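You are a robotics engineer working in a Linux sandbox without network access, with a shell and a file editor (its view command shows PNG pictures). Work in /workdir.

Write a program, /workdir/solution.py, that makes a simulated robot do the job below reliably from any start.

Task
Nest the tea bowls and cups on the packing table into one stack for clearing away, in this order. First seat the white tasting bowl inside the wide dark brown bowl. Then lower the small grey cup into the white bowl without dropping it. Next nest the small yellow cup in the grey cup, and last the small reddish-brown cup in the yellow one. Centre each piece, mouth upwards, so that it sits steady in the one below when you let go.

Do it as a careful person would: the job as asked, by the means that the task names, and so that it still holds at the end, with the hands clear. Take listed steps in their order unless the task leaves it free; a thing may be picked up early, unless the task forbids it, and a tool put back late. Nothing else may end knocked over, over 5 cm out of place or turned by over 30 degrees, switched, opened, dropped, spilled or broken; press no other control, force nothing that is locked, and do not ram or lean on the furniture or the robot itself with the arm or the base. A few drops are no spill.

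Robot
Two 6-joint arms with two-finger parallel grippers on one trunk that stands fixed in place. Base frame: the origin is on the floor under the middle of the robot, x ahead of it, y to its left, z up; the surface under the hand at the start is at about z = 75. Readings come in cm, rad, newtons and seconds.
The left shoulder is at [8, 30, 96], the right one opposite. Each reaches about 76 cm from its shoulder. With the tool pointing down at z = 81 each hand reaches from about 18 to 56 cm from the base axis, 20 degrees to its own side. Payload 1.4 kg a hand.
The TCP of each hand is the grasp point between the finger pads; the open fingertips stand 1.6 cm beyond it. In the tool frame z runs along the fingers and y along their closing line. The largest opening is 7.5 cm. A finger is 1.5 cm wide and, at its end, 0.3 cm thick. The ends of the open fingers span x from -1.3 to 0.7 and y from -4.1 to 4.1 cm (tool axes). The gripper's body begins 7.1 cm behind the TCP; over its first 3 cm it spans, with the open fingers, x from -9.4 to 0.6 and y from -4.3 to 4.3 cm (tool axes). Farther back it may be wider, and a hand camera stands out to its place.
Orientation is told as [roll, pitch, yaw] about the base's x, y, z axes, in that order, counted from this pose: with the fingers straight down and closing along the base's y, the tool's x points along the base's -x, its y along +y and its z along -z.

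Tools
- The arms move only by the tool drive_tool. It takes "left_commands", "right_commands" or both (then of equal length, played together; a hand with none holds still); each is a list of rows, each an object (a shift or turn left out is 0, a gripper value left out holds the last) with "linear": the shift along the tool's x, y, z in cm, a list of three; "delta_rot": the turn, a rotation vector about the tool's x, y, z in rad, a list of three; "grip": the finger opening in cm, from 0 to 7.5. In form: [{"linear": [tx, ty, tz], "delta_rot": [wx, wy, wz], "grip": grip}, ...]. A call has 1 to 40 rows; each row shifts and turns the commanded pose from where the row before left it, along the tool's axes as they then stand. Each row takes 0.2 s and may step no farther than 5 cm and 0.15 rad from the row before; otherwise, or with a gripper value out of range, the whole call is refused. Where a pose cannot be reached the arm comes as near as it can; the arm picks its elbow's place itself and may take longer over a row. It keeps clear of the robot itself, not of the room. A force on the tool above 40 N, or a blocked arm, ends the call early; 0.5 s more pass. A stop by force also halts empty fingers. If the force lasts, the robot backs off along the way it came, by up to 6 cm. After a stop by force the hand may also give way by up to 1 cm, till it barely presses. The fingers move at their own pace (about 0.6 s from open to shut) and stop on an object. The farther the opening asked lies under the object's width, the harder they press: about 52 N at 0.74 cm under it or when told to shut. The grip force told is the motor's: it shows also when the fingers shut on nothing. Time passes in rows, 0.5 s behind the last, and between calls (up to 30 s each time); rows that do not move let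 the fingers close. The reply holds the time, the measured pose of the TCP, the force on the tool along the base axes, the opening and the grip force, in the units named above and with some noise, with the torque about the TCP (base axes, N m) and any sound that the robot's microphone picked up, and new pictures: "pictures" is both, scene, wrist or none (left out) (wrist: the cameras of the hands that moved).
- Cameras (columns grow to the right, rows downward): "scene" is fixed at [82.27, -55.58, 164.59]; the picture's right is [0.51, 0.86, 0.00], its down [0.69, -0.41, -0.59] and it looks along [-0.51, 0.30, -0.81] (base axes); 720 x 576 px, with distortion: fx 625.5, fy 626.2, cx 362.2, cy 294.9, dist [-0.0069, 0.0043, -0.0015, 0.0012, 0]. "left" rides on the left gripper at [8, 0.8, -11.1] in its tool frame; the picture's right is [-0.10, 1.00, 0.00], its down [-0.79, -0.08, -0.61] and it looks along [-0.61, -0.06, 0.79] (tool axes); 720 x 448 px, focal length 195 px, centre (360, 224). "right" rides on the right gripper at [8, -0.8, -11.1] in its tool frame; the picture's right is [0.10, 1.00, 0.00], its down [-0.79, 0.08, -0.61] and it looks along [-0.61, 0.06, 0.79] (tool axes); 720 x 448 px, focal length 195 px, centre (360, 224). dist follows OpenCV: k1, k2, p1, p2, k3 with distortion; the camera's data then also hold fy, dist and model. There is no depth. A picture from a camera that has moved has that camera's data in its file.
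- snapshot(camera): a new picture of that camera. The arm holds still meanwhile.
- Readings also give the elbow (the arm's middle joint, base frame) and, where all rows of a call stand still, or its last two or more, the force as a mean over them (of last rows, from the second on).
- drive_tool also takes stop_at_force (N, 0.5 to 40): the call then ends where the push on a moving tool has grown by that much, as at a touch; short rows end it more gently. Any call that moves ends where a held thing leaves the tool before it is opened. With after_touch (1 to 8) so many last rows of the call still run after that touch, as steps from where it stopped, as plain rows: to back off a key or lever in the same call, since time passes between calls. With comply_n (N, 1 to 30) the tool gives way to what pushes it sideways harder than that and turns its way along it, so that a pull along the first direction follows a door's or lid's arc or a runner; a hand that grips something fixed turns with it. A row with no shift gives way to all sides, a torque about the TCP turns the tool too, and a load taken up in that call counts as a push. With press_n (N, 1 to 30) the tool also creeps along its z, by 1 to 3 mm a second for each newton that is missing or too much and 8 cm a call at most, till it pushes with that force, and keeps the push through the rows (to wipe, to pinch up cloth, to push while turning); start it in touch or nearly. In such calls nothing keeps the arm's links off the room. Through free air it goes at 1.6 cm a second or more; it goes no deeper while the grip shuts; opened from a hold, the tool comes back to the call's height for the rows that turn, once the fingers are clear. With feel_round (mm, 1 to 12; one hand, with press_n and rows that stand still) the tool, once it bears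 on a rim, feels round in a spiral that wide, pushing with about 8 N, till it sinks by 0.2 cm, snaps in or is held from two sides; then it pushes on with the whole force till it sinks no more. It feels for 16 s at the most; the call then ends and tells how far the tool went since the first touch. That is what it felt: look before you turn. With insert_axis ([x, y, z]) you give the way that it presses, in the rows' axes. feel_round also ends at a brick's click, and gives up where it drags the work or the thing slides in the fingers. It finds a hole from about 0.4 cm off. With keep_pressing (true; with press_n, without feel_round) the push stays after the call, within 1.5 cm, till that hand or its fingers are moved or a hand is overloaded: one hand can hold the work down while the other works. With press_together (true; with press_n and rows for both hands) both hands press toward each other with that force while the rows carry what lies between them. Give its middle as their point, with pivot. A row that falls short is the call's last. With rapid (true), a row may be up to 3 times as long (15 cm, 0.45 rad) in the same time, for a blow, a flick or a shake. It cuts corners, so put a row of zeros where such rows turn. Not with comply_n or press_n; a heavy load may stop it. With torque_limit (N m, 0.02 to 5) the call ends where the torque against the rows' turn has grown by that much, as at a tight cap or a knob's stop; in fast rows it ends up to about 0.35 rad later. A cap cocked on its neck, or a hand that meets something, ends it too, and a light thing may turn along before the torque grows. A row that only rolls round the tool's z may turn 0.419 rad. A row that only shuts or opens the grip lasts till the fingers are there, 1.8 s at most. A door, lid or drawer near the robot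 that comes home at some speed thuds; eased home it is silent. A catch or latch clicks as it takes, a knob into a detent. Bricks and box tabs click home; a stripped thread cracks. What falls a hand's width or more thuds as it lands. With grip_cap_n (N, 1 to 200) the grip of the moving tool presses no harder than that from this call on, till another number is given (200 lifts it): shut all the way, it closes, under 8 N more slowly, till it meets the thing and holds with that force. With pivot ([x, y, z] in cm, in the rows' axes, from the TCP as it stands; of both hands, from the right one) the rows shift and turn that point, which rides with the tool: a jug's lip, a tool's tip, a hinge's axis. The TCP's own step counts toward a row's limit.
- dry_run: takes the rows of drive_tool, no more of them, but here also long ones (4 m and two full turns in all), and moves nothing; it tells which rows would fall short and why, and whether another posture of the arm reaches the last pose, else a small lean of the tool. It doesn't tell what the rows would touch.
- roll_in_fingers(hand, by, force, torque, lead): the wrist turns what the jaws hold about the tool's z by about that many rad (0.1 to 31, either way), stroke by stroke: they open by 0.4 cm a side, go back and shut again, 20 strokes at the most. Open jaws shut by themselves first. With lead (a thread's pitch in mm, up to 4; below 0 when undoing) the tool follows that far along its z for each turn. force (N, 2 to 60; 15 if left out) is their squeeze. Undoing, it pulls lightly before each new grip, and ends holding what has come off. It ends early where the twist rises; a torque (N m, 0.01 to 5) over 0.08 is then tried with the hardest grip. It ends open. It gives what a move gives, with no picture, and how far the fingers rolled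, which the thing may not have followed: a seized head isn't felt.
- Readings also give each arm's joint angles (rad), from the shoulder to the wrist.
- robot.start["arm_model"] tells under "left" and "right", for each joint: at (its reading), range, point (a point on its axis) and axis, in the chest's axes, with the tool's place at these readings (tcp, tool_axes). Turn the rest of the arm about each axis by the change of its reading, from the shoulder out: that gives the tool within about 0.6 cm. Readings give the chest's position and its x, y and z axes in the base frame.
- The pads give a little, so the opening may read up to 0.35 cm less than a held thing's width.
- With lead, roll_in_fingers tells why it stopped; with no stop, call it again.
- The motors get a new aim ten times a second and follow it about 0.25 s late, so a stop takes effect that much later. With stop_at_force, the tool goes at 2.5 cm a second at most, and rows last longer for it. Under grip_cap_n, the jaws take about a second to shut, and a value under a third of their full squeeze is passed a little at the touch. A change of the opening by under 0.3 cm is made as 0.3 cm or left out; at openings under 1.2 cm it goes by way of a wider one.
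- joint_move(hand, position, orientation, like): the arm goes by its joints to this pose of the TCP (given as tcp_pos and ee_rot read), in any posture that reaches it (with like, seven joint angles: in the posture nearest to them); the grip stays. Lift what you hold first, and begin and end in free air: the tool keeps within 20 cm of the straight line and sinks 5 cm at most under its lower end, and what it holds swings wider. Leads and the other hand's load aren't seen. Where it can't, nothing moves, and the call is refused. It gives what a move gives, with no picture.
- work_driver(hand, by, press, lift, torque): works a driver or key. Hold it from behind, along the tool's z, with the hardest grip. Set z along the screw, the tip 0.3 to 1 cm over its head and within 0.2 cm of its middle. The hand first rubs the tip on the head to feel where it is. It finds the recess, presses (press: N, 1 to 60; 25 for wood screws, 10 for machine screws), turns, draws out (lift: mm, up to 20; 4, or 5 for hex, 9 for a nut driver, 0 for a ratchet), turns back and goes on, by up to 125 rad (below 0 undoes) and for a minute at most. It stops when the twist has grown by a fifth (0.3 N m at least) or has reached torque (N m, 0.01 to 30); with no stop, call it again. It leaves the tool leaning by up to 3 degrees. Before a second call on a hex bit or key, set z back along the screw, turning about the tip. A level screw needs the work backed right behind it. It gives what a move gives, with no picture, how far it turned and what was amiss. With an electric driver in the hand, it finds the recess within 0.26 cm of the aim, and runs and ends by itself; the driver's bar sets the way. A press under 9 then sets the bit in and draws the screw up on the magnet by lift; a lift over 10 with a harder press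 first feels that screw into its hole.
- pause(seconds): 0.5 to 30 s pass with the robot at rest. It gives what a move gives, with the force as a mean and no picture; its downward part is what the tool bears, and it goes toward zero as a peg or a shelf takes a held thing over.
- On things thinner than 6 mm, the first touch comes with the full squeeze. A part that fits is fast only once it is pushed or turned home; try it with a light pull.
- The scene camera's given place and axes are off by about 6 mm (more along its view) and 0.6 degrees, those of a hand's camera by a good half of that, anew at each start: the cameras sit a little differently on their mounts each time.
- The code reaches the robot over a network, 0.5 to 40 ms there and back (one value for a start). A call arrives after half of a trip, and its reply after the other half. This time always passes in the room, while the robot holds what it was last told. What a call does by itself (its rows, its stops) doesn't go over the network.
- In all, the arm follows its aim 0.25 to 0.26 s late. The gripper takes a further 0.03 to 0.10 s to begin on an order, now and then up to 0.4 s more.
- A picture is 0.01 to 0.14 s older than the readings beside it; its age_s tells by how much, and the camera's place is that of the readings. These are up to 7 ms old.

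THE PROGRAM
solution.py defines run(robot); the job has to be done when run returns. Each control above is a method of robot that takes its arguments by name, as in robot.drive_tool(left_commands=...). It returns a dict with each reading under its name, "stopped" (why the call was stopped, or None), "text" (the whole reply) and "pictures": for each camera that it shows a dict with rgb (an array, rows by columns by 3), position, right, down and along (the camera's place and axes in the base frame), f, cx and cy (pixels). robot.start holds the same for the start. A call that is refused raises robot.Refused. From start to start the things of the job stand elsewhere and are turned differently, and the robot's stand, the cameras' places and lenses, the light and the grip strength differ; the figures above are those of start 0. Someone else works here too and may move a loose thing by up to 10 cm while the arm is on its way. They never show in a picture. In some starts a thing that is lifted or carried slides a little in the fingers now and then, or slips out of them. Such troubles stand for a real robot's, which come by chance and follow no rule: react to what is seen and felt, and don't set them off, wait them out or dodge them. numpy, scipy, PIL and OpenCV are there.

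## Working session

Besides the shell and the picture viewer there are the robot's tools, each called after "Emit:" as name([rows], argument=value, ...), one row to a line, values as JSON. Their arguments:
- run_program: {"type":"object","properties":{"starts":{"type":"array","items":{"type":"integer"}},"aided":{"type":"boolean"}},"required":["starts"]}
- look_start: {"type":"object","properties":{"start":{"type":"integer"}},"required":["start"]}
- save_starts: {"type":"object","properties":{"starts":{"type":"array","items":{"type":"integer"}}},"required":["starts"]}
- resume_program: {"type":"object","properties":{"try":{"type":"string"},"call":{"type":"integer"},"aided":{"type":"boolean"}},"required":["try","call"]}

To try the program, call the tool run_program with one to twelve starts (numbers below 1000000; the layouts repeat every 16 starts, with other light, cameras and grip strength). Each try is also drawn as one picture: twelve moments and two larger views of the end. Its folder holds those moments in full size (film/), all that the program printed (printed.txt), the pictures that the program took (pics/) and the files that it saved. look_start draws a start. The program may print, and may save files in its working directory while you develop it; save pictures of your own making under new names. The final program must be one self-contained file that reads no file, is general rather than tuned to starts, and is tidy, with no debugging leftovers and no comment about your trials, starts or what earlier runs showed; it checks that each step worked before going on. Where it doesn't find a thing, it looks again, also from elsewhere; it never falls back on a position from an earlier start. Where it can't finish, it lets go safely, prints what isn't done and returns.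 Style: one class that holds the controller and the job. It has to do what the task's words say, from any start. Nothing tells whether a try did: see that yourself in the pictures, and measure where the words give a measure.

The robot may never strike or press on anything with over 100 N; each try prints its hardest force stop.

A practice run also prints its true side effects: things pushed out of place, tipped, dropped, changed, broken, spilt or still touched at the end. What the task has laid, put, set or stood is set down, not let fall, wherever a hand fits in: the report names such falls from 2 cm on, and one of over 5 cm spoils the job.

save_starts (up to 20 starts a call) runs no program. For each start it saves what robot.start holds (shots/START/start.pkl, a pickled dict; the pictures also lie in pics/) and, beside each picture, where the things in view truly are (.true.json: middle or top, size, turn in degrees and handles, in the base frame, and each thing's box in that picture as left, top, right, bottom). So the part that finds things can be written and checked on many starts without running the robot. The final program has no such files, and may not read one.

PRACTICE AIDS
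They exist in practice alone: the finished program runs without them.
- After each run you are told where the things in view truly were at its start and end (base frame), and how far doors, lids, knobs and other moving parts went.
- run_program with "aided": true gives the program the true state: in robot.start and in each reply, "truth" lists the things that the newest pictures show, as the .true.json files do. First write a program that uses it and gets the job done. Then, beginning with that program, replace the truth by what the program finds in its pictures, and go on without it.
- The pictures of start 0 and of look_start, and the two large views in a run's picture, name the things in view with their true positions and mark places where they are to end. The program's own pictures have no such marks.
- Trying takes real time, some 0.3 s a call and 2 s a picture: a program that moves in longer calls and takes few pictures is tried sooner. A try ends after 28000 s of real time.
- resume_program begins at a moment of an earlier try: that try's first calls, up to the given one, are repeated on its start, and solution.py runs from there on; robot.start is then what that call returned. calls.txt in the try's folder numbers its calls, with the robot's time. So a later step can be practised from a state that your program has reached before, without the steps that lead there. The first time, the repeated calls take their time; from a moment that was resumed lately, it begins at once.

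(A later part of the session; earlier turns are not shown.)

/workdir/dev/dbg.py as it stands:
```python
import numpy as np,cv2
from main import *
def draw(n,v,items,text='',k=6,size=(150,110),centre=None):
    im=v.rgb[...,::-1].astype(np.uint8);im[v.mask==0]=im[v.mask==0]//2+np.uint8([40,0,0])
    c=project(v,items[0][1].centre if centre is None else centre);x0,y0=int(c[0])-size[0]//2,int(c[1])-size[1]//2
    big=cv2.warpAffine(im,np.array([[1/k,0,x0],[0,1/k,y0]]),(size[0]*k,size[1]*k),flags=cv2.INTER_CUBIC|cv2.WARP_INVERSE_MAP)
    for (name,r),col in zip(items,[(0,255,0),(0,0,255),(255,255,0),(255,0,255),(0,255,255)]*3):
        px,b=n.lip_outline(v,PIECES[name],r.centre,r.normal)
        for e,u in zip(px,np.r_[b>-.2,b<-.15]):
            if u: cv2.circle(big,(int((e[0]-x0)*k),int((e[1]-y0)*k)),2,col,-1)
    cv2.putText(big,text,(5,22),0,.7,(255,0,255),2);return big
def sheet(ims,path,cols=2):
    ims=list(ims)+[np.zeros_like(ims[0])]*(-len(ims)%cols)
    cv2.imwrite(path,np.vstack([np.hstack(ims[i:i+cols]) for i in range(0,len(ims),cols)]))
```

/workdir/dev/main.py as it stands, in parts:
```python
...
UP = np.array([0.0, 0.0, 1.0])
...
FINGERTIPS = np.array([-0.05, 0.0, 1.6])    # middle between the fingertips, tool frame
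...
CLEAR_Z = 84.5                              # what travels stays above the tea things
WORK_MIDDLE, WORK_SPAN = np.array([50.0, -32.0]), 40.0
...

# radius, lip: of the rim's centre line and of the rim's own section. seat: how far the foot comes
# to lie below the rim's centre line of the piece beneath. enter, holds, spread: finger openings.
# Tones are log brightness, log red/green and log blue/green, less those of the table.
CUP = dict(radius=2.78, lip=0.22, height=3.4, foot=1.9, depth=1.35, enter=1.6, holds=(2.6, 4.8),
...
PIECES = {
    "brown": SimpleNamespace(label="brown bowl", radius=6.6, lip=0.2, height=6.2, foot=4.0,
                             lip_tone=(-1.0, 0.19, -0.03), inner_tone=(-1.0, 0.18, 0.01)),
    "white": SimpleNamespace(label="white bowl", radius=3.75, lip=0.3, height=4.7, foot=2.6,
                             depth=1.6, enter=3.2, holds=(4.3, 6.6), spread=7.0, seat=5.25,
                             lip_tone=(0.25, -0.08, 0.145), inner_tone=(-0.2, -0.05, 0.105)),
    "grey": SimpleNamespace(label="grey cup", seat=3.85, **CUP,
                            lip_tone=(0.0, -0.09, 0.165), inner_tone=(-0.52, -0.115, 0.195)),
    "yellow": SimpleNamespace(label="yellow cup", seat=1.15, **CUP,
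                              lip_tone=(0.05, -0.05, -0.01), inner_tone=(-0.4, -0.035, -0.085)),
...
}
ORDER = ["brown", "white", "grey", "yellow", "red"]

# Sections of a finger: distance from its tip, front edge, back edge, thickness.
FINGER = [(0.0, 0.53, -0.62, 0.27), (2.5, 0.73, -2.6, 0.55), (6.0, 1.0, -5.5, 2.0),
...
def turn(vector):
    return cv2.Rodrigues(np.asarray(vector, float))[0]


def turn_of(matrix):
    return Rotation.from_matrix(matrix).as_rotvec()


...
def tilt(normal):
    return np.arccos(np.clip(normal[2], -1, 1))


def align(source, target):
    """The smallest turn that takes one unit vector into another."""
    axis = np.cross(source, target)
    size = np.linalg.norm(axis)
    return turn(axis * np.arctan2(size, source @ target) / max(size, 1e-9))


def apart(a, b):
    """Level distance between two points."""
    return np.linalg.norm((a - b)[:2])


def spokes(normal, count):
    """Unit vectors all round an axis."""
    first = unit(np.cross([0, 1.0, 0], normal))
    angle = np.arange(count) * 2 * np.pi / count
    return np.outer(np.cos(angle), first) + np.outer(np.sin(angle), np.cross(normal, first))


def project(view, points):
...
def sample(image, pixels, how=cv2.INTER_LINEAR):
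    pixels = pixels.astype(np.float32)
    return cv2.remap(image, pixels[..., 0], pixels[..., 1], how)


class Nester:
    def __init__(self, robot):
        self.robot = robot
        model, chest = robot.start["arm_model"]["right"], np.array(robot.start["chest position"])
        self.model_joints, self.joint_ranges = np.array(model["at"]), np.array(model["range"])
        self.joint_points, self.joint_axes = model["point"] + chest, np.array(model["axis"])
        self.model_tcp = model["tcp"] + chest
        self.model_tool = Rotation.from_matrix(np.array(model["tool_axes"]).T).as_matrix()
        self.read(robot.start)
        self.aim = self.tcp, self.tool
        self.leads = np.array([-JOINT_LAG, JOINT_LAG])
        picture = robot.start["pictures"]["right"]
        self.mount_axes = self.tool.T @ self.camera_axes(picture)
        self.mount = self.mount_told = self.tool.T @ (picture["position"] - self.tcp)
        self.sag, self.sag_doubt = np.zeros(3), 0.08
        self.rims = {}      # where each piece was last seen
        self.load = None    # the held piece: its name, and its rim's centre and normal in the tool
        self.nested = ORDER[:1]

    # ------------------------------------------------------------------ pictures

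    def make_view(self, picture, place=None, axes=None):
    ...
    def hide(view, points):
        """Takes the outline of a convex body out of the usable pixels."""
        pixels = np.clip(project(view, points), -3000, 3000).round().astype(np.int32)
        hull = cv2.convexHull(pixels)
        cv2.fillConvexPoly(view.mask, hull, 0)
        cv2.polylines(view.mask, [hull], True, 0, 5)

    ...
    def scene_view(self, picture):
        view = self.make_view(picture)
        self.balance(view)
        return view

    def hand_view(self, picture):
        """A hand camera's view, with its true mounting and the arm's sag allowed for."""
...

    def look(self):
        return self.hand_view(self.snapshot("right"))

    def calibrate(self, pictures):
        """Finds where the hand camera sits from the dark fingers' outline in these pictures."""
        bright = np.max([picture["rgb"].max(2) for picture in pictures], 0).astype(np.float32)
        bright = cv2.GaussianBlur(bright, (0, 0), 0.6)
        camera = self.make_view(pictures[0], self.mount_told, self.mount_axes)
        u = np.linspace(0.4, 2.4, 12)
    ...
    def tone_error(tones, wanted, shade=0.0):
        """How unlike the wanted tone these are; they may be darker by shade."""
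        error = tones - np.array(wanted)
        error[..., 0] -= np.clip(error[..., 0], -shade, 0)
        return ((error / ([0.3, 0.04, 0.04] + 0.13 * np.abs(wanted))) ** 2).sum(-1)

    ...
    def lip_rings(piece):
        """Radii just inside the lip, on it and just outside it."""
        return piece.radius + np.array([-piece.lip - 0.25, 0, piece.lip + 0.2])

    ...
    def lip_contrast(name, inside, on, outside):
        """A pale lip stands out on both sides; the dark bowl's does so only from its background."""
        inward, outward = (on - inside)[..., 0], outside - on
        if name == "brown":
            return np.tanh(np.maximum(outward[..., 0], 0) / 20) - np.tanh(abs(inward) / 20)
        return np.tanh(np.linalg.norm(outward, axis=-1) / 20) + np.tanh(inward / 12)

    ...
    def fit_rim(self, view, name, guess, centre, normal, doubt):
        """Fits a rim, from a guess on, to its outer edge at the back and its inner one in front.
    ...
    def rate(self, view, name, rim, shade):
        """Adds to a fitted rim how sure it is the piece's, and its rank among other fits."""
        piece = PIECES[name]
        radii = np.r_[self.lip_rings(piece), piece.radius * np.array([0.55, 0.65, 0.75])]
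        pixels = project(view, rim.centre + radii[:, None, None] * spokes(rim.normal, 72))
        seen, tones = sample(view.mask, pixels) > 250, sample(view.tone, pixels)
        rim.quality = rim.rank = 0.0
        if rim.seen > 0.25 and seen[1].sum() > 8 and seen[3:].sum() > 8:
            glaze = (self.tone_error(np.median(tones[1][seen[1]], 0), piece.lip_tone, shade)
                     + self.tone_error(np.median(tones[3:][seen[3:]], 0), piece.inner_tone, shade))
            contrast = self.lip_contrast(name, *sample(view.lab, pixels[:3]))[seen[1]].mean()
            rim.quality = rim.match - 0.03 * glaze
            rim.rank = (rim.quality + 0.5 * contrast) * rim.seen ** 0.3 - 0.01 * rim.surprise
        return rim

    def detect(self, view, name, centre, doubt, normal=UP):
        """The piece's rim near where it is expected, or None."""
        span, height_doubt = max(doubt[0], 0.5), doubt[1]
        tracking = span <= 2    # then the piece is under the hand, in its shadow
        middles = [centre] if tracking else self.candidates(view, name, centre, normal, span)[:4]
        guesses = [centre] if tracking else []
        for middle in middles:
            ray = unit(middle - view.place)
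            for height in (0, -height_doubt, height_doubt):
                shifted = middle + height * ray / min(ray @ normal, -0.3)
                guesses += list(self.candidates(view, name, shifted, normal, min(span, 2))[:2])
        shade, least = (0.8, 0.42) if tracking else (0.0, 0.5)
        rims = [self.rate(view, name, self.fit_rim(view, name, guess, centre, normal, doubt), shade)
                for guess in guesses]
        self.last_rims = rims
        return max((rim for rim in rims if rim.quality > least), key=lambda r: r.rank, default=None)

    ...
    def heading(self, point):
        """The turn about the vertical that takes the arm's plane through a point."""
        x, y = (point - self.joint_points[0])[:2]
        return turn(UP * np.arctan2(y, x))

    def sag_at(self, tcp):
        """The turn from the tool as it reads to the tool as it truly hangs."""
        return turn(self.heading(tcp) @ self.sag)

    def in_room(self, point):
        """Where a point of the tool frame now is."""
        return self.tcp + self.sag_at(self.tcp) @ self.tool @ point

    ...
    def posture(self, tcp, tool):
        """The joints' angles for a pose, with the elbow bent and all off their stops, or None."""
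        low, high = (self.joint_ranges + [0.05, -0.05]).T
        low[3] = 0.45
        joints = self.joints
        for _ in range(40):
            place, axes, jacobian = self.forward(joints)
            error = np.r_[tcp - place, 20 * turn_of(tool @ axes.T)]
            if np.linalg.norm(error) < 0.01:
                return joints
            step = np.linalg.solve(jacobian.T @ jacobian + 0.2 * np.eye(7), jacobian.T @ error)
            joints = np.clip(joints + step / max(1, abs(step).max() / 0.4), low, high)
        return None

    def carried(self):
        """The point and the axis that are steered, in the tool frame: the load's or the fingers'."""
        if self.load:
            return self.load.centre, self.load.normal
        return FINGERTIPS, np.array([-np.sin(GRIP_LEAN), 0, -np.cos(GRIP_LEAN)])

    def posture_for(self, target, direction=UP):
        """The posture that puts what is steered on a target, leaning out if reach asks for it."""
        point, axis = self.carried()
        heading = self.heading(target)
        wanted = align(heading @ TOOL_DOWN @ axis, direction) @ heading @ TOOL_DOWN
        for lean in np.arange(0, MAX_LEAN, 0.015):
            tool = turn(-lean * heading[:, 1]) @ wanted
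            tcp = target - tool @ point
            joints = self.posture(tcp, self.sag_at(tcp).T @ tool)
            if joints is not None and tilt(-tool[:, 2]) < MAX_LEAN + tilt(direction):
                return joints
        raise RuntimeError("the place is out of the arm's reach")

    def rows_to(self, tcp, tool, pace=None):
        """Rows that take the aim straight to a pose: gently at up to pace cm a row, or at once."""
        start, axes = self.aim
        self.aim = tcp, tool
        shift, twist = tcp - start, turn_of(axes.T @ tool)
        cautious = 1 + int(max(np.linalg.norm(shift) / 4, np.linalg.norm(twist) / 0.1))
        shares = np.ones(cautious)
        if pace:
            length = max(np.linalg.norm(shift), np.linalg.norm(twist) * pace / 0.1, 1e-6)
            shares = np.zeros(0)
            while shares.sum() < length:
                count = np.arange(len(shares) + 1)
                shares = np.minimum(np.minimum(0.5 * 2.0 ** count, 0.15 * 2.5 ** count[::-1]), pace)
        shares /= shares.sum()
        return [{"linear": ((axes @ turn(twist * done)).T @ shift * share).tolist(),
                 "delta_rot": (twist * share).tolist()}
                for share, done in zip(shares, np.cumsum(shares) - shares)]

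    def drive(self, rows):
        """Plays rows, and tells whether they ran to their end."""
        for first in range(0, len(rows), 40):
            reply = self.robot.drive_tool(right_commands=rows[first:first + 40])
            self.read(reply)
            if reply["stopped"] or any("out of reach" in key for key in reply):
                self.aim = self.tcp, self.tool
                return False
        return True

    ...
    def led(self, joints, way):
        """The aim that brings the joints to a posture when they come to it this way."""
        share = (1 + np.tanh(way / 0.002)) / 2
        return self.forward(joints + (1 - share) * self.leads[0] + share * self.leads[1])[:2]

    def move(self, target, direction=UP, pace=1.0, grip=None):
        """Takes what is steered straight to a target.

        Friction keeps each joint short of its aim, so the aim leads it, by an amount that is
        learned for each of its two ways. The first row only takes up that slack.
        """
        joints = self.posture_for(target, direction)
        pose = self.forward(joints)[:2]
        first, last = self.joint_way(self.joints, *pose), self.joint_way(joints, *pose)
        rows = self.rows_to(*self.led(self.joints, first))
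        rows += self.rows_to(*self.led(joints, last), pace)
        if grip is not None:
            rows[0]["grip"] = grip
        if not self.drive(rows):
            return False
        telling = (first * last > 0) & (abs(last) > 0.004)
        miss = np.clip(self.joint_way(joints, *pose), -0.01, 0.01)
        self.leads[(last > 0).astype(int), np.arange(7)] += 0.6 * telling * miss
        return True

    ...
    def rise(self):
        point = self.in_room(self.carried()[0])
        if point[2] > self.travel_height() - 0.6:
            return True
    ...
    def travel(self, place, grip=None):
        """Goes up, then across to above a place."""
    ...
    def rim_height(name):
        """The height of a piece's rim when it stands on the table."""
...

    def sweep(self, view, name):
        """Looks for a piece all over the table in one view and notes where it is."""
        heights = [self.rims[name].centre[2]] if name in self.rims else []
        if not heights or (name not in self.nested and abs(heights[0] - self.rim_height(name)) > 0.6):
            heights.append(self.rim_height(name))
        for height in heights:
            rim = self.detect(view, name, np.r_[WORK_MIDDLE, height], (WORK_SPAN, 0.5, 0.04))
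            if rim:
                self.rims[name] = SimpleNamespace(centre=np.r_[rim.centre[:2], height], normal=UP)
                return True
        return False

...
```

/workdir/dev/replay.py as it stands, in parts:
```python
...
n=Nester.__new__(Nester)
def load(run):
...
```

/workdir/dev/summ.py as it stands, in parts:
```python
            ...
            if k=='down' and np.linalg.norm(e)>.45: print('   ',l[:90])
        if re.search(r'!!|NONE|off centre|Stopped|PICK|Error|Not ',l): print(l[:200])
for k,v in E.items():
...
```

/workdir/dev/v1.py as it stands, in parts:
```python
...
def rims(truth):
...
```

```bash
cd /workdir; cat dev/replay.py; echo ------; cat dev/show.py; echo ------; cat dev/tdet.py; echo -----; ls runs | tail -20; ls runs/010_start11 runs/010_start11/film; grep -v "^      move\|TRUE" runs/010_start11/printed.txt | sed -n 1,400p | grep "see\|NONE\|PICK\|PLACE\|centre" | cut -c1-170 | head -60
```

```text
import sys,pickle,glob
sys.path.insert(0,'dev')
from dbg import *
from types import SimpleNamespace as NS
np.set_printoptions(precision=2,suppress=True,linewidth=200)
n=Nester.__new__(Nester)
def load(run):
    for k,(t,v,name,centre,doubt,normal,rim,truth) in enumerate(pickle.load(open(f'runs/{run}/log.pkl','rb'))):
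        rgb=cv2.imdecode(v['rgb'],-1);pic=dict(rgb=rgb,f=v['focal'][0],fy=v['focal'][1],cx=v['middle'][0],cy=v['middle'][1],dist=v['dist'])
        w=n.make_view(pic,v['place'],v['axes']);w.mask=cv2.imdecode(v['mask'],-1)
        if 'tcp' in v: w.tcp,w.tool=v['tcp'],v['tool']
        t0=w.tone[100,100].copy();n.balance(w);w.table=t0-w.tone[100,100]
        yield k,t,w,name,centre,doubt,normal,rim and NS(**rim),truth
def tones(w,name,rim):
    piece=PIECES[name];radii=piece.radius*np.array([1,.55,.65,.75])
    px=project(w,rim.centre+radii[:,None,None]*spokes(rim.normal,72));seen=sample(w.mask,px)>250;t=sample(w.tone,px)
    return np.median(t[0][seen[0]],0)-piece.lip_tone,np.median(t[1:][seen[1:]],0)-piece.inner_tone
if __name__=='__main__':
    for run in sys.argv[1:]:
        for k,t,w,name,centre,doubt,normal,old,truth in load(run):
            rim=n.detect(w,name,centre,doubt,normal);b=rim or max(n.last_rims,key=lambda r:r.rank,default=None)
            if b is None or b.quality==0: print(k,name,'none');continue
            print(k,name,'OK' if rim else 'NO',f'm={b.match:.2f} q={b.quality:.2f} seen={b.seen:.2f} table={w.table}',*tones(w,name,b), (b.centre-old.centre) if old else '')
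------
import sys
sys.path.insert(0,'dev')
from replay import *
ims=[]
for a in sys.argv[1:]:
    run,ks=a.split(':');ks=[int(k) for k in ks.split(',')]
    for k,t,w,name,centre,doubt,normal,old,truth in load(run):
        if k not in ks: continue
        rim=n.detect(w,name,centre,doubt,normal)
        R=sorted(n.last_rims,key=lambda r:-r.rank)
        print(run,k,name,doubt)
        for r in R: print('   ',r.centre-centre,np.degrees(r.normal[:2]).round(1),f'm={r.match:.2f} q={r.quality:.2f} rank={r.rank:.2f} seen={r.seen:.2f} sur={r.surprise:.1f}')
        items=[(name,R[0]),(name,NS(centre=centre,normal=normal))]
        ims.append(draw(n,w,items,f'{run} {k} {name}',k=5,size=(140,110)))
sheet(ims,'tmp/s.png')
------
import sys,pickle,json,types,time
sys.path.insert(0,'dev')
import rect
from main import *
np.set_printoptions(precision=2,suppress=True,linewidth=200)
D,fits=pickle.load(open('tmp/D.pkl','rb'))
n=Nester.__new__(Nester);out=[]
for s in range(int(sys.argv[1]),int(sys.argv[2])):
    st=pickle.load(open(f'shots/{s}/start.pkl','rb'));T=rect.truth(s)
    for name,pc in PIECES.items():
        v=n.scene_view(st['pictures']['scene']);z=75+pc.height-pc.lip;c=np.r_[T[name][:2],z]
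        t=time.time();r=n.detect(v,name,np.r_[WORK_MIDDLE,z],(WORK_SPAN,.5,.04));t=time.time()-t
        if r is None or apart(r.centre,c)>4.5: print(s,name,'MISS',r,[(x.centre-c,round(x.match,2),round(x.quality,1)) for x in n.last_rims]);continue
        n.hide(v,np.vstack([r.centre+(pc.radius+.5)*spokes(UP,20),r.centre-UP*pc.height+pc.radius*spokes(UP,20)]))
        f=n.detect(v,name,np.r_[WORK_MIDDLE,z],(WORK_SPAN,.5,.04))
        if f: print(s,name,'FALSE',f.centre,round(f.match,2),round(f.seen,2),round(f.quality,1),'true',round(r.match,2),round(r.quality,1))
        out.append((name,r.match,r.quality,t))
for name in PIECES: print(name,np.percentile([o[1:] for o in out if o[0]==name],[0,50,100],axis=0).T.tolist())
-----
007_start1
007_start2
008_start0
008_start8
009_start3
009_start4
009_start8
010_start10
010_start11
010_start12
010_start13
010_start14
010_start15
010_start17
010_start18
010_start5
010_start6
010_start7
010_start9
011_start18
runs/010_start11:
calls.txt
film
film.png
log.pkl
moves.pkl
pics
printed.txt
solution.py

runs/010_start11/film:
00_0s.png
01_17s.png
02_34s.png
03_49s.png
04_67s.png
05_82s.png
06_96s.png
07_110s.png
08_125s.png
09_142s.png
10_163s.png
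11_183s.png
   #-1 see brown [ 40.63 -38.11  80.98] d= n=[1.  0.2] q=0.61 seen=1.00 sag=[0. 0.]
   #-1 see white [38.2  -6.96 79.32] d= n=[ 0.8 -0.1] q=0.93 seen=1.00 sag=[0. 0.]
   #-1 see grey [ 58.97 -20.53  78.01] d= n=[ 0.1 -0.1] q=0.93 seen=1.00 sag=[0. 0.]
   #-1 see yellow [ 46.71 -55.29  78.07] d= n=[ 0.5 -0. ] q=0.82 seen=1.00 sag=[0. 0.]
   #-1 see red [ 55.41 -40.79  77.95] d= n=[-0.8 -1.2] q=0.91 seen=1.00 sag=[0. 0.]
PICK ('white',)
   #0 see white [37.83 -6.2  79.23] d=[-0.37  0.77 -0.17] n=[-0.8 -3. ] q=0.85 seen=1.00 sag=[0. 0.]
   #1 see white [37.73 -6.76 79.34] d=[ 0.   -0.13  0.16] n=[0.6 0.3] q=0.77 seen=0.84 sag=[-2.   2.4]
PLACE ('white', 'brown')
   #2 see white [ 40.32 -37.97  88.96] d=[0.09 0.03 0.09] n=[1.5 0.3] q=0.83 seen=0.55 tool=[-0.56  0.04  0.22] sag=[-2.1  1.7]
   #3 see brown [ 40.17 -38.55  81.07] d=[-0.46 -0.44  0.07] n=[0.1 0.1] q=0.77 seen=0.61 sag=[-2.1  1.7]
   #4 see white [ 40.03 -38.49  86.45] d=[ 0.03  0.01 -0.01] n=[ 1.5 -0. ] q=0.85 seen=0.54 tool=[-0.52  0.03  0.22] sag=[-2.   1.6]
   #5 see brown [ 40.25 -38.51  81.06] d=[ 0.06  0.02 -0.  ] n=[0.1 0.1] q=0.72 seen=0.58 sag=[-2.   1.6]
   #6 see white [ 39.96 -38.34  84.29] d=[-0.    0.01  0.06] n=[-0.3 -0.5] q=0.86 seen=0.54 tool=[-0.52  0.03  0.15] sag=[-1.9  1.5]
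   #7 see brown [ 40.27 -38.48  81.11] d=[0.01 0.02 0.05] n=[ 0.1 -0. ] q=0.69 seen=0.58 sag=[-1.9  1.5]
   #8 see white [ 40.33 -38.28  80.06] d=[ 0.11  0.12 -0.04] n=[-0.3  0.1] q=0.97 seen=1.00 sag=[-1.9  1.4]
white bowl in brown bowl: 0.2 cm off centre, -0.2 cm above its seat, tilted 0 degrees
PICK ('grey',)
   #9 see grey [ 58.89 -20.43  78.37] d=[-0.08  0.1   0.19] n=[-0.2 -0.1] q=0.84 seen=1.00 sag=[-1.9  1.4]
   #10 see grey [ 58.98 -20.41  78.32] d=[ 0.12  0.04 -0.05] n=[-0.1 -0. ] q=0.58 seen=0.82 sag=[-1.9  1.6]
PLACE ('grey', 'white')
   #11 see grey [ 40.24 -38.28  88.25] d=[0.06 0.01 0.17] n=[1.2 1.5] q=0.92 seen=0.39 tool=[-0.57  0.02  0.06] sag=[-1.9  1.7]
   #12 see white [ 40.23 -38.45  80.02] d=[-0.1  -0.17 -0.04] n=[-0.3  0.3] q=0.95 seen=0.79 sag=[-1.9  1.7]
   #13 see grey [ 40.15 -38.59  84.35] d=[-0.01 -0.04  0.04] n=[-0.5 -0.1] q=0.86 seen=0.38 tool=[-0.56  0.    0.01] sag=[-1.9  1.7]
   #14 see white [ 40.24 -38.48  80.01] d=[ 0.   -0.04 -0.01] n=[-0.4  0.1] q=0.84 seen=0.67 sag=[-1.9  1.7]
   #15 see grey [ 40.11 -38.46  82.35] d=[-0.   -0.02 -0.  ] n=[ 0.  -0.2] q=0.86 seen=0.38 tool=[-0.54  0.01  0.01] sag=[-1.9  1.7]
   #16 see white [ 40.29 -38.32  79.97] d=[ 0.06  0.16 -0.04] n=[-0.7  0.3] q=0.81 seen=0.62 sag=[-1.9  1.7]
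   #17 see grey [ 40.49 -38.3   79.28] d=[ 0.14  0.07 -0.15] n=[-0.5 -0.7] q=0.87 seen=1.00 sag=[-1.9  1.7]
grey cup in white bowl: 0.2 cm off centre, -0.0 cm above its seat, tilted 1 degrees
PICK ('yellow',)
   #18 see yellow [ 46.51 -55.87  78.23] d=[-0.21 -0.57  0.05] n=[-0.1 -0. ] q=0.87 seen=1.00 sag=[-1.9  1.7]
   #19 see yellow [ 46.54 -55.93  78.34] d=[ 0.06 -0.06  0.11] n=[0.  0.2] q=0.74 seen=0.83 sag=[-2.   1.8]
PLACE ('yellow', 'grey')
   #20 see yellow [ 40.61 -38.38  88.17] d=[-0.02  0.04 -0.02] n=[-0.1  1.4] q=0.92 seen=0.50 tool=[-0.31  0.04  0.66] sag=[-1.9  1.9]
   #21 see grey [ 40.48 -38.29  79.23] d=[-0.01  0.01 -0.04] n=[-0.9 -0.4] q=0.94 seen=0.86 sag=[-1.9  1.9]
   #22 see yellow [ 40.24 -38.35  83.25] d=[-0.03  0.04  0.04] n=[-0.1  0.5] q=0.80 seen=0.51 tool=[-0.31  0.05  0.61] sag=[-1.9  1.9]
   #23 see grey [ 40.32 -37.44  79.25] d=[-0.16  0.85  0.02] n=[-0.8 -0.6] q=0.45 seen=0.58 sag=[-1.9  1.9]
   #24 see yellow [ 40.4  -38.16  81.32] d=[-0.2  -0.5  -0.12] n=[-2.9 -1.3] q=0.84 seen=1.00 sag=[-1.9  1.9]
yellow cup in grey cup: 0.7 cm off centre, +0.0 cm above its seat, tilted 3 degrees
PICK ('yellow',)
   #25 see yellow [ 40.42 -38.37  81.21] d=[ 0.02 -0.21 -0.11] n=[-3.1 -1.5] q=0.87 seen=1.00 sag=[-1.9  1.9]
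   #26 see yellow [ 40.49 -38.39  81.31] d=[ 0.08 -0.02  0.1 ] n=[-3.  -1.3] q=0.81 seen=0.83 sag=[-1.9  1.9]
PLACE ('yellow', 'grey')
   #27 see yellow [ 40.16 -37.27  87.73] d=[-0.03  0.08 -0.03] n=[ 1.7 -0.3] q=0.87 seen=0.51 tool=[-0.32  0.07  0.58] sag=[-1.9  1.9]
   #28 see grey [ 40.34 -38.27  79.18] d=[ 0.02 -0.84 -0.07] n=[-0.9 -0.4] q=0.81 seen=0.77 sag=[-1.9  1.9]
   #29 see yellow [ 40.48 -38.12  83.62] d=[-0.03  0.11  0.03] n=[-1.1 -0.2] q=0.77 seen=0.50 tool=[-0.34  0.1   0.55] sag=[-1.9  1.9]
   #30 see grey [ 40.45 -38.43  79.12] d=[ 0.12 -0.16 -0.06] n=[-1.1 -0.4] q=0.60 seen=0.62 sag=[-1.9  1.9]
   #31 see yellow [ 40.37 -38.43  81.33] d=[-0.1   0.09  0.07] n=[-0.6  0.7] q=0.78 seen=1.00 sag=[-1.9  1.9]
yellow cup in grey cup: 0.1 cm off centre, +0.2 cm above its seat, tilted 1 degrees
PICK ('red',)
   #32 see red [ 55.3  -40.81  78.33] d=[-0.11 -0.02  0.15] n=[-0.1  0.1] q=0.93 seen=1.00 sag=[-1.9  1.9]
   #33 see red [ 55.38 -41.07  78.31] d=[ 0.1  -0.27 -0.02] n=[0.2 0.2] q=0.76 seen=0.82 sag=[-1.8  2. ]
PLACE ('red', 'yellow')
   #34 see red [ 40.34 -38.33  88.03] d=[0.02 0.03 0.04] n=[0.8 1.4] q=0.86 seen=0.45 tool=[-0.43  0.04  0.39] sag=[-1.6  1.9]
   #35 see yellow [ 40.32 -38.43  81.32] d=[-0.05  0.   -0.01] n=[-0.7  1.1] q=0.78 seen=0.72 sag=[-1.6  1.9]
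   #36 see red [ 40.16 -38.34  85.46] d=[-0.03 -0.01 -0.  ] n=[0.6 0.2] q=0.87 seen=0.46 tool=[-0.4   0.03  0.39] sag=[-1.6  1.9]
   #37 see yellow [ 40.32 -38.47  81.32] d=[-0.01 -0.04  0.01] n=[-0.6  1.3] q=0.68 seen=0.57 sag=[-1.6  1.9]
   #38 see red [ 40.32 -38.26  83.38] d=[-0.05  0.23  0.1 ] n=[-1.3 -0. ] q=0.79 seen=0.87 sag=[-1.6  1.9]
reddish-brown cup in yellow cup: 0.2 cm off centre, +0.0 cm above its seat, tilted 1 degrees
```

```bash
cd /workdir; cat > dev/tstack.py <<'EOF'
import sys,glob,os
sys.path.insert(0,'dev')
from replay import *
from multiprocessing import Pool
def rate(view,name,rim,shade,covered):
    piece=PIECES[name]
    radii = np.r_[n.lip_rings(piece), piece.radius * np.array([0.55, 0.65, 0.75])]
    pixels = project(view, rim.centre + radii[:, None, None] * spokes(rim.normal, 72))
    seen, tones = sample(view.mask, pixels) > 250, sample(view.tone, pixels)
    if not(rim.seen>.25 and seen[1].sum()>8): return 0,0,0
    g=n.tone_error(np.median(tones[1][seen[1]], 0), piece.lip_tone, shade)
    if not covered and seen[3:].sum()>8: g+=n.tone_error(np.median(tones[3:][seen[3:]], 0), piece.inner_tone, shade)
    c=n.lip_contrast(name, *sample(view.lab, pixels[:3]))[seen[1]].mean()
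    return rim.match-.03*g,rim.match,c
def one(run):
    good={};out=[];stack=['brown'];prev=None;cur='white'
    rng=np.random.default_rng(0)
    for k,t,w,name,centre,doubt,normal,old,truth in load(run):
        if not hasattr(w,'tcp') or doubt[0]>9: continue
        if doubt==(1.5,.4,.1) and old:
            good[name]=old
            if name not in stack: stack.append(name)
            continue
        if name=='brown' and old: good[name]=old
        isbase = prev is not None and prev[1]==t and prev[0]!=name and doubt[0]>.5
        prev=(name,t)
        if not isbase or not old: continue
        far=doubt[0]>1.5
        for m in ORDER[:ORDER.index(name)+1]:
            if m not in good: continue
            g=good[m]
            for d in (0,.3,.6,1,1.5,2.5,5):
                a=rng.uniform(0,6.28);c=g.centre+d*np.array([np.cos(a),np.sin(a),0])
                r=n.fit_rim(w,m,c,c,g.normal,(.2,.1,.02))
                q,ma,co=rate(w,m,r,.8,m!=name)
                out.append((run,k,name,m,far,d,q,ma,co,r.seen,apart(r.centre,g.centre)))
    return out
if __name__=='__main__':
    runs=[os.path.basename(d) for d in sorted(glob.glob('runs/009*')+glob.glob('runs/010*'))]
    with Pool(4) as p: O=sum(p.map(one,runs),[])
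    pickle.dump(O,open('tmp/O.pkl','wb'))
EOF
nproc; time python3 dev/tstack.py; cat > dev/tstack2.py <<'EOF'
import pickle,numpy as np
np.set_printoptions(precision=2,suppress=True,linewidth=200)
O=pickle.load(open('tmp/O.pkl','rb'))
N=["brown","white","grey","yellow"]
for top in N:
  for m in N[:N.index(top)+1]:
    for far in (True,False):
        S=[o for o in O if o[2]==top and o[3]==m and o[4]==far]
        z=np.array([o[6:] for o in S if o[5]==0])
        bad=np.array([o[6] for o in S if o[10]>.5] or [0])
        cap=[np.mean([o[10]<.4 and o[6]>.42 for o in S if o[5]==d]) for d in (.3,.6,1)]
        print(f'{top:6} {m:6} far={far:d} n={len(z)} q',np.percentile(z[:,0],[0,10,50]),'seen',np.percentile(z[:,3],[0,50]),'err',np.percentile(z[:,4],[50,100]),'wrong q',np.percentile(bad,[90,100]),'capture',np.array(cap))
EOF
python3 dev/tstack2.py
```

```text
2
brown  brown  far=1 n=20 q [0.59 0.68 0.73] seen [0.5 0.6] err [0.01 0.03] wrong q [0.13 0.18] capture [1. 1. 0.]
brown  brown  far=0 n=30 q [0.58 0.62 0.69] seen [0.56 0.58] err [0.01 0.21] wrong q [0.11 0.16] capture [1.   0.83 0.  ]
white  brown  far=1 n=16 q [0.72 0.73 0.79] seen [0.7  0.71] err [0.14 0.23] wrong q [0.1 0.2] capture [1.   0.88 0.  ]
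white  brown  far=0 n=31 q [0.66 0.72 0.76] seen [0.64 0.7 ] err [0.11 0.27] wrong q [0.18 0.55] capture [1.   0.74 0.  ]
white  white  far=1 n=16 q [0.9  0.93 0.95] seen [0.75 0.78] err [0.14 0.24] wrong q [0.16 0.26] capture [1.   0.81 0.  ]
white  white  far=0 n=31 q [0.71 0.79 0.85] seen [0.61 0.65] err [0.12 0.26] wrong q [0.19 0.28] capture [0.84 0.32 0.  ]
grey   brown  far=1 n=17 q [0.71 0.72 0.79] seen [0.68 0.71] err [0.15 0.31] wrong q [0.11 0.16] capture [1.   0.76 0.  ]
grey   brown  far=0 n=17 q [0.68 0.71 0.74] seen [0.62 0.65] err [0.09 0.28] wrong q [0.15 0.27] capture [1.   0.53 0.  ]
grey   white  far=1 n=17 q [0.9  0.96 0.98] seen [0.75 0.77] err [0.12 0.22] wrong q [0.22 0.29] capture [1.   0.88 0.  ]
grey   white  far=0 n=17 q [0.86 0.88 0.91] seen [0.63 0.64] err [0.11 0.23] wrong q [0.27 0.39] capture [0.82 0.24 0.  ]
grey   grey   far=1 n=17 q [0.8  0.8  0.83] seen [0.76 0.82] err [0.12 0.3 ] wrong q [0.37 0.44] capture [0.94 0.06 0.  ]
grey   grey   far=0 n=17 q [0.38 0.47 0.56] seen [0.56 0.59] err [0.15 0.25] wrong q [0.46 0.6 ] capture [0.47 0.06 0.  ]
yellow brown  far=1 n=15 q [0.71 0.75 0.81] seen [0.69 0.71] err [0.15 0.31] wrong q [0.14 0.57] capture [0.87 0.8  0.  ]
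yellow brown  far=0 n=15 q [0.7  0.74 0.77] seen [0.67 0.69] err [0.13 0.27] wrong q [0.07 0.19] capture [1.   0.87 0.  ]
yellow white  far=1 n=15 q [0.17 0.57 0.95] seen [0.73 0.78] err [0.12 0.26] wrong q [0.22 0.97] capture [0.87 0.33 0.  ]
yellow white  far=0 n=15 q [0.47 0.89 0.91] seen [0.66 0.69] err [0.11 0.45] wrong q [0.17 0.41] capture [0.87 0.07 0.  ]
yellow grey   far=1 n=15 q [0.05 0.1  0.3 ] seen [0.76 0.88] err [0.15 0.39] wrong q [0.25 0.36] capture [0.07 0.   0.  ]
yellow grey   far=0 n=15 q [0.28 0.33 0.39] seen [0.67 0.7 ] err [0.15 0.28] wrong q [0.3  0.37] capture [0.07 0.   0.  ]
yellow yellow far=1 n=15 q [0.67 0.7  0.8 ] seen [0.66 0.73] err [0.06 0.15] wrong q [0.18 0.35] capture [0.93 0.   0.  ]
yellow yellow far=0 n=15 q [0.57 0.64 0.71] seen [0.55 0.6 ] err [0.08 0.16] wrong q [0.22 0.31] capture [0.67 0.   0.  ]
real	0m51.443s
user	1m36.954s
sys	0m1.391s
```

```bash
cd /workdir; cp dev/main.py dev/main_v2.py; python3 - <<'EOF'
s=open('dev/main.py').read()
def rep(a,b):
    global s
    assert s.count(a)==1,(s.count(a),a)
    s=s.replace(a,b)
rep('''# radius, lip: of the rim's centre line and of the rim's own section. seat: how far the foot comes
# to lie below the rim's centre line of the piece beneath. enter, holds, spread: finger openings.
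''','''# radius, lip: of the rim's centre line and of the rim's own section. step: how far the nested rim
# lies above the one beneath. depth: how far the fingers enter. enter, holds, spread: their openings.
''')
rep('seat=5.25','step=-1.0');rep('seat=3.85','step=-0.7')
s=s.replace('seat=1.15','step=2.0')
rep('''ORDER = ["brown", "white", "grey", "yellow", "red"]
''','''ORDER = ["brown", "white", "grey", "yellow", "red"]
BOWL = ORDER[0]
''')
rep('''        self.rims = {}      # where each piece was last seen
        self.load = None    # the held piece: its name, and its rim's centre and normal in the tool
        self.nested = ORDER[:1]
''','''        self.rims = {}      # where each piece was last seen
        self.homes = {}     # where each piece was first taken up
        self.load = None    # the held piece: its name, and its rim's centre and normal in the tool
        self.nested = [BOWL]
        self.top = rim_at(np.zeros(3))      # the stack's top rim, counted from the brown bowl's
''')
rep('''def spokes(normal, count):''','''def rim_at(centre, normal=UP):
    return SimpleNamespace(centre=centre, normal=normal)


def spokes(normal, count):''')
rep('''    def look(self):
        return self.hand_view(self.snapshot("right"))
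''','''    def look(self):
        """A view from the hand; a held piece is measured in it and then masked out."""
        view = self.hand_view(self.snapshot("right"))
        if self.holding():
            self.measure_load(view)
            self.hide_load(view)
        return view
''')
s=s.replace('name == "brown"','name == BOWL')
rep('''        if rim.seen > 0.25 and seen[1].sum() > 8 and seen[3:].sum() > 8:
            glaze = (self.tone_error(np.median(tones[1][seen[1]], 0), piece.lip_tone, shade)
                     + self.tone_error(np.median(tones[3:][seen[3:]], 0), piece.inner_tone, shade))
''','''        if rim.seen > 0.25 and seen[1].sum() > 8:
            glaze = self.tone_error(np.median(tones[1][seen[1]], 0), piece.lip_tone, shade)
            if seen[3:].sum() > 8 and name not in self.nested[:-1]:
                glaze += self.tone_error(np.median(tones[3:][seen[3:]], 0), piece.inner_tone, shade)
''')
rep('''        self.last_rims = rims
''','')
rep('''        """The posture that puts what is steered on a target, leaning out if reach asks for it."""''',
    '''        """The posture that puts what is steered on a target, leaning out for reach, or None."""''')
rep('''                return joints
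        raise RuntimeError("the place is out of the arm's reach")
''','''                return joints
        return None
''')
a=s.index('    def rows_to(');b=s.index('    def drive(')
s=s[:a]+'''    def rows_to(self, tcp, tool, pace=4.0, length=0.0):
        """Rows that take the aim straight to a pose; over a given length they ease in and out."""
        start, axes = self.aim
        self.aim = tcp, tool
        shift, twist = tcp - start, turn_of(axes.T @ tool)
        least = max(np.linalg.norm(shift), 30 * np.linalg.norm(twist))
        shares = np.ones(1 + int(least / pace))
        if length:
            shares = np.zeros(0)
            while shares.sum() < max(least, length):
                count = np.arange(len(shares) + 1)
                shares = np.minimum(np.minimum(0.5 * 2.0 ** count, 0.15 * 2.5 ** count[::-1]), pace)
        shares /= shares.sum()
        return [{"linear": ((axes @ turn(twist * done)).T @ shift * share).tolist(),
                 "delta_rot": (twist * share).tolist()}
                for share, done in zip(shares, np.cumsum(shares) - shares)]

'''+s[b:]
rep('''        """Takes what is steered straight to a target.
''','''        """Takes what is steered straight to a target, and lets the arm come to rest there.
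''')
rep('''        joints = self.posture_for(target, direction)
        pose =''','''        joints = self.posture_for(target, direction)
        if joints is None:
            return False
        pose =''')
rep('''        rows += self.rows_to(*self.led(joints, last), pace)
''','''        rows += self.rows_to(*self.led(joints, last), pace, 0.1 + 25 * abs(np.r_[first, last]).max())
''')
rep('if not self.drive(rows):','if not self.drive(rows + STILL):')
rep('''
# radius, lip:''','''STILL = [{"linear": [0, 0, 0]}] * 2

# radius, lip:''')
a=s.index('    def sweep(')
s=s[:a]+'''    def seat(self, name):
        """Where a piece's rim comes to lie when it is nested on top of the stack."""
        return self.rims[BOWL].centre + self.top.centre + UP * PIECES[name].step

    def sweep(self, view, name):
        """Looks for a piece all over the table in one view and notes where it is."""
        heights = [self.rim_height(name)]
        if name in self.homes and BOWL in self.rims:
            heights.append(self.seat(name)[2])
        for height in heights:
            rim = self.detect(view, name, np.r_[WORK_MIDDLE, height], (WORK_SPAN, 0.5, 0.04))
            if rim:
                self.rims[name] = rim_at(np.r_[rim.centre[:2], height])
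                return True
        return False

    def search(self, name):
        """Looks for a piece with both cameras, from here and then from other places."""
        for offset in (None, (-6, -14), (-6, 14), (4, 0), (-12, 0)):
            if offset:
                self.travel(WORK_MIDDLE + offset)
            if self.sweep(self.look(), name):
                return
            if self.sweep(self.scene_view(self.snapshot("scene")), name):
                return
        raise RuntimeError(f"the {PIECES[name].label} is not to be seen standing upright")

    def measure(self, view, name, span, height_doubt):
        """Measures a piece near where it was last seen.

        One that has not been handled stands level, so its seeming tilt tells the arm's sag.
        """
        last, level = self.rims[name], name not in self.homes
        doubt = span, height_doubt, self.sag_doubt if level else 0.1
        rim = self.detect(view, name, last.centre, doubt, last.normal)
        if rim and level:
            righting = align(rim.normal, UP)
            self.sag = self.sag + self.heading(view.tcp).T @ turn_of(righting)
            self.sag_doubt = max(self.sag_doubt / 4, 0.012)
            rim = rim_at(view.tcp + righting @ (rim.centre - view.tcp))
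            view.place = view.tcp + righting @ (view.place - view.tcp)
            view.axes, view.tool = righting @ view.axes, righting @ view.tool
        if rim:
            self.rims[name] = rim
        return rim

    def measure_top(self, view):
        """Measures how the stack's top piece lies in the brown bowl, as seen in the same view."""
        if self.nested[-1] != BOWL:
            bowl = self.rims[BOWL].centre
            rim = self.detect(view, self.nested[-1], bowl + self.top.centre, (0.8, 0.15, 0.03),
                              self.top.normal)
            if rim:
                self.top = rim_at(rim.centre - bowl, rim.normal)

    def measure_load(self, view):
        """Measures how the held piece sits on the fingers, where it may have slid."""
        load = self.load
        depth = (load.centre - FINGERTIPS) @ load.normal
        expected = view.tcp + view.tool @ (FINGERTIPS + depth * load.normal)
        for doubt in ((0.12, 0.4, 0.08), (0.6, 0.6, 0.25)):
            rim = self.detect(view, load.name, expected, doubt, view.tool @ load.normal)
            if rim:
                load.centre = view.tool.T @ (rim.centre - view.tcp)
                load.normal = view.tool.T @ rim.normal
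                return

    def hide_load(self, view):
        piece = PIECES[self.load.name]
        outer = piece.radius + piece.lip
        profile = [(outer, piece.lip), (outer, -piece.lip), (0.9 * outer, -0.45 * piece.height),
                   (0.72 * outer, -0.75 * piece.height), (piece.foot, piece.lip - piece.height)]
        body = np.vstack([self.load.centre + radius * spokes(self.load.normal, 24)
                          + height * self.load.normal for radius, height in profile])
        self.hide(view, view.tcp + body @ view.tool.T)

    def holding(self):
        """Whether the spread fingers still bear on a wall; if not, the load is taken as lost."""
        if self.load:
            name = self.load.name
            narrow, wide = PIECES[name].holds
            if not narrow < self.opening < wide:
                place = self.in_room(self.load.centre)[:2]
                self.rims[name], self.load = rim_at(np.r_[place, self.rim_height(name)]), None
        return self.load is not None

    def come_over(self, name, grip=None):
        """Goes to above a piece until it is seen where it was expected; returns that view."""
        if name not in self.rims:
            self.search(name)
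        for _ in range(8):
            expected = self.rims[name].centre
            arrived = self.travel(expected, grip)
            view = self.look()
            rim = self.measure(view, name, 5.0, 0.5)
            if not rim:
                if not self.sweep(view, name):
                    self.search(name)
            elif arrived and np.linalg.norm(rim.centre - expected) < 1.2:
                return view
        raise RuntimeError(f"the hand does not get above the {PIECES[name].label}")

    # ------------------------------------------------------------------ the job

    def prepare(self):
        """Finds the pieces and calibrates the hand camera on the way to the first of them."""
        pictures = self.robot.start["pictures"]
        scene = self.scene_view(pictures["scene"])
        for name in ORDER:
            self.sweep(scene, name)
        first = self.rims[ORDER[1]].centre[:2] if ORDER[1] in self.rims else WORK_MIDDLE
        shots = [pictures["right"]]
        self.move(np.r_[(first + self.tcp[:2]) / 2, CLEAR_Z + 8], pace=3.0)
        shots.append(self.snapshot("right"))
        self.travel(first)
        self.calibrate(shots + [self.snapshot("right")])

    def pick(self, name):
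        """One try at taking a piece from inside and lifting it."""
        piece = PIECES[name]
        self.come_over(name, piece.enter)
        rim = self.rims[name]
        if not self.move(rim.centre + rim.normal * (piece.lip + 1.2), rim.normal, 1.5):
            return False
        rim = self.measure(self.look(), name, 1.0, 0.2)
        if not rim or apart(rim.centre, self.in_room(FINGERTIPS)) > 1.5:
            return False
        inside = rim.centre + rim.normal * (piece.lip - piece.depth)
        for pace in (0.6, 0.3, 0.3):
            if not self.move(inside, rim.normal, pace):
                return False
            miss = np.linalg.norm(inside - self.in_room(FINGERTIPS))
            if miss < 0.25:
                break
        if miss > 0.6:
            return False
        self.set_grip(piece.spread)
        tool = self.sag_at(self.tcp) @ self.tool
        self.homes.setdefault(name, rim.centre)
        self.load = SimpleNamespace(name=name, centre=tool.T @ (rim.centre - self.tcp),
                                    normal=tool.T @ rim.normal)
        if self.holding():
            self.rise()
        if not self.holding():
            self.set_grip(piece.enter)
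        return self.holding()

    def set_down(self, seat):
        """Lowers the load until it is borne from below; tells whether that is with its rim at seat."""
        if not self.move(seat + UP * 0.6, pace=0.6):
            return False
        lag = self.tcp[2] - self.aim[0][2]
        while self.holding():
            height = self.in_room(self.load.centre)[2] - seat[2]
            if self.tcp[2] - self.aim[0][2] > lag + 0.35 or abs(height) > 1.3:
                return abs(height) < 0.8
            if not self.drive(self.rows_to(self.aim[0] - UP * 0.3, self.aim[1], 0.2, 0.3)):
                break
        return False

    def let_go(self):
        name = self.load.name
        self.rims[name], self.load = rim_at(self.in_room(self.load.centre)), None
        self.set_grip(PIECES[name].enter)
        self.rise()

    def place(self, name):
        """One try at lowering the held piece into the stack, with looks on the way, and letting go."""
        piece = PIECES[name]
        self.measure_top(self.come_over(BOWL))
        clear = piece.height - piece.lip - piece.step + 1.2
        for height in np.arange(clear, 2, -2.5):
            if not (self.holding() and self.move(self.seat(name) + UP * height)):
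                return False
            if not (self.measure(self.look(), BOWL, 1.0, 0.15) and self.holding()):
                return False
            if apart(self.seat(name), self.in_room(self.load.centre)) > 1.2:
                return False
        if not self.set_down(self.seat(name)):
            return False
        self.let_go()
        return True

    def seated(self, name):
        """Whether a piece sits centred, level and at the right depth on top of the stack."""
        view = self.come_over(BOWL)
        seat = self.seat(name)
        rim = self.detect(view, name, seat, (1.5, 0.4, 0.1))
        if not rim:
            return False
        self.rims[name] = rim
        off, proud = apart(rim.centre, seat), rim.centre[2] - seat[2]
        slant = np.degrees(tilt(rim.normal))
        print(f"The {PIECES[name].label} is {off:.1f} cm off centre, {proud:+.1f} cm above its seat "
              f"and tilted by {slant:.0f} degrees.")
        return off < 0.7 and abs(proud) < 0.6 and slant < 7

    def nest(self, name):
        for _ in range(10):
            if (self.holding() or self.pick(name)) and self.place(name) and self.seated(name):
                rim = self.rims[name]
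                self.top = rim_at(rim.centre - self.rims[BOWL].centre, rim.normal)
                self.nested.append(name)
                return
        raise RuntimeError(f"the {PIECES[name].label} could not be seated")

    def withdraw(self):
        """Stands a piece that is still held back where it came from, and takes the hand clear."""
        if self.holding():
            home = self.homes[self.load.name]
            if self.travel(home):
                self.set_down(home)
        if self.holding():
            self.let_go()
        if self.rise():
            self.move(np.r_[WORK_MIDDLE - [15, 0], CLEAR_Z + 12], pace=3.0)

    def run(self):
        try:
            self.prepare()
            for name in ORDER[1:]:
                self.nest(name)
            print("The stack is complete.")
        except (RuntimeError, self.robot.Refused) as trouble:
            left = ", ".join(PIECES[name].label for name in ORDER if name not in self.nested)
            print(f"Stopped: {trouble}. Not nested: {left}.")
        self.withdraw()


def run(robot):
    Nester(robot).run()
'''
open('dev/main.py','w').write(s)
EOF
cat > dev/trace.py <<'EOF'


# ---- DEV TRACE ----
import pickle
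np.set_printoptions(precision=2, suppress=True, linewidth=200)
LOG=[]
def P(*a): LOG.append(' '.join(str(x) for x in a))
class Traced(Nester):
    def __init__(s, robot):
        s.moves=[]; s.t=0; s.F=None; s.log=[]; s.truth=None; s.last_rims=[]; super().__init__(robot)
    def read(s, r):
        super().read(r); s.t=r['clock']; s.F=np.array(r['right_contact_force'])
        if r.get('stopped'): P('   !!STOPPED', r['stopped'])
        for k in r:
            if 'sound' in k or 'reach' in k or 'heard' in k: P('   !!',k,r[k])
    def snapshot(s, camera):
        r=s.robot.snapshot(camera=camera); s.truth=r.get('truth')
        if s.truth: P('   TRUE',[(t['name'][:5],t['centre'],t['tilt']) for t in s.truth if t['name'] in('slop bowl','tasting bowl','tea cup')])
        p=r['pictures'][camera]
        if camera=='right' and hasattr(s,'mount_told'):
            d=np.linalg.norm(p['position']-s.tool@s.mount_told-s.tcp)
            if d>.04: P('   !!DRIFT',round(d,2))
        return p
    def drive(s, rows):
        ok=super().drive(rows)
        P(f'  t={s.t:.1f} n={len(rows)} pt={s.in_room(s.carried()[0])} lag={s.tcp-s.aim[0]} lean={np.degrees(tilt(-(s.sag_at(s.tcp)@s.tool)[:,2])):.0f} F={s.F} op={s.opening}')
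        return ok
    def move(s, target, direction=UP, *a, **k):
        p0=s.in_room(s.carried()[0]); ok=super().move(target,direction,*a,**k)
        if not ok: P('   !!MOVE FAILED',target)
        P('      move',target-p0,'err',s.in_room(s.carried()[0])-target,'tilt',np.degrees((s.sag_at(s.tcp)@s.tool@s.carried()[1]-direction)[:2]).round(1),'L',(s.leads[:,[0,1,3,4,5,6]]*1000).round().astype(int).tolist()); return ok
    def set_grip(s, o, *a, **k):
        super().set_grip(o,*a,**k); P(f'  t={s.t:.1f} grip {o} -> {s.opening} pt={s.in_room(s.carried()[0])}')
    def set_down(s, seat):
        r=super().set_down(seat); P('SETDOWN',r,s.load and s.in_room(s.load.centre)-seat,'F',s.F); return r
    def calibrate(s, p):
        r=super().calibrate(p); P('mount',s.mount-s.mount_told,r); return r
    def rate(s,*a):
        r=super().rate(*a); s.last_rims.append(r); return r
    def detect(s, view, name, centre, doubt, normal=UP):
        s.last_rims=[]
        rim=super().detect(view,name,centre,doubt,normal)
        if hasattr(view,'tcp') or s.t>0:
            v={k:x for k,x in vars(view).items() if k not in('lab','tone','rgb')}; v['mask']=cv2.imencode('.png',view.mask)[1]
            if not hasattr(view,'png'): view.png=cv2.imencode('.png',view.rgb.astype(np.uint8))[1]
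            v['rgb']=view.png; v['nested']=list(s.nested)
            s.log.append((s.t,v,name,centre,doubt,normal,rim and dict(vars(rim)),s.truth))
        if rim:
            h=f' tool={view.tool.T@(rim.centre-view.tcp)} tn={view.tool.T@rim.normal}' if hasattr(view,'tcp') and s.load and s.load.name==name else ''
            P(f'   #{len(s.log)-1} see {name} {rim.centre} d={rim.centre-centre if doubt[0]<9 else ""} n={np.degrees(rim.normal[:2]).round(1)} q={rim.quality:.2f} seen={rim.seen:.2f}{h} sag={np.degrees(s.sag[:2]).round(1)}')
        else: P(f'   #{len(s.log)-1} NONE {name} {centre} {doubt}',[(round(float(r.match),2),round(float(r.quality),2),round(float(r.seen),2)) for r in s.last_rims][:4])
        return rim
    def pick(s, *a): P('PICK',a); return super().pick(*a)
    def place(s, *a): P('PLACE',a); return super().place(*a)
    def seated(s, name):
        r=super().seated(name); P('SEATED',name,r)
        if SCENE_TEST:
            keep=dict(s.rims); s.nested.append(name); ok=s.sweep(s.scene_view(s.snapshot('scene')),BOWL); s.nested.pop()
            P('SCENE',ok,s.rims[BOWL].centre-keep[BOWL].centre); s.rims=keep
        return r
SCENE_TEST=True
def run(robot):
    s=Traced(robot)
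    try: s.run()
    finally:
        pickle.dump(s.log,open('log.pkl','wb')); open('trace.txt','w').write('\n'.join(LOG))
EOF
sed -i "s#/printed.txt#/trace.txt#; s#!!|NONE|off centre|Stopped|PICK|Error|Not #!!|NONE|SEATED \\\\w+ False|SETDOWN False|SCENE False#" dev/summ.py; grep -n "re.search(r'!!" dev/summ.py
cat dev/main.py dev/trace.py > solution.py; python3 -c "import solution"; awk 'length>100{print FILENAME": "FNR": "length}' dev/main.py
```

```text
12:        if re.search(r'!!|NONE|SEATED \w+ False|SETDOWN False|SCENE False',l): print(l[:200])
dev/main.py: 27: 101
dev/main.py: 262: 102
dev/main.py: 290: 102
dev/main.py: 332: 101
dev/main.py: 407: 102
dev/main.py: 413: 104
dev/main.py: 430: 101
dev/main.py: 500: 101
dev/main.py: 680: 103
dev/main.py: 699: 103
dev/main.py: 725: 101
```

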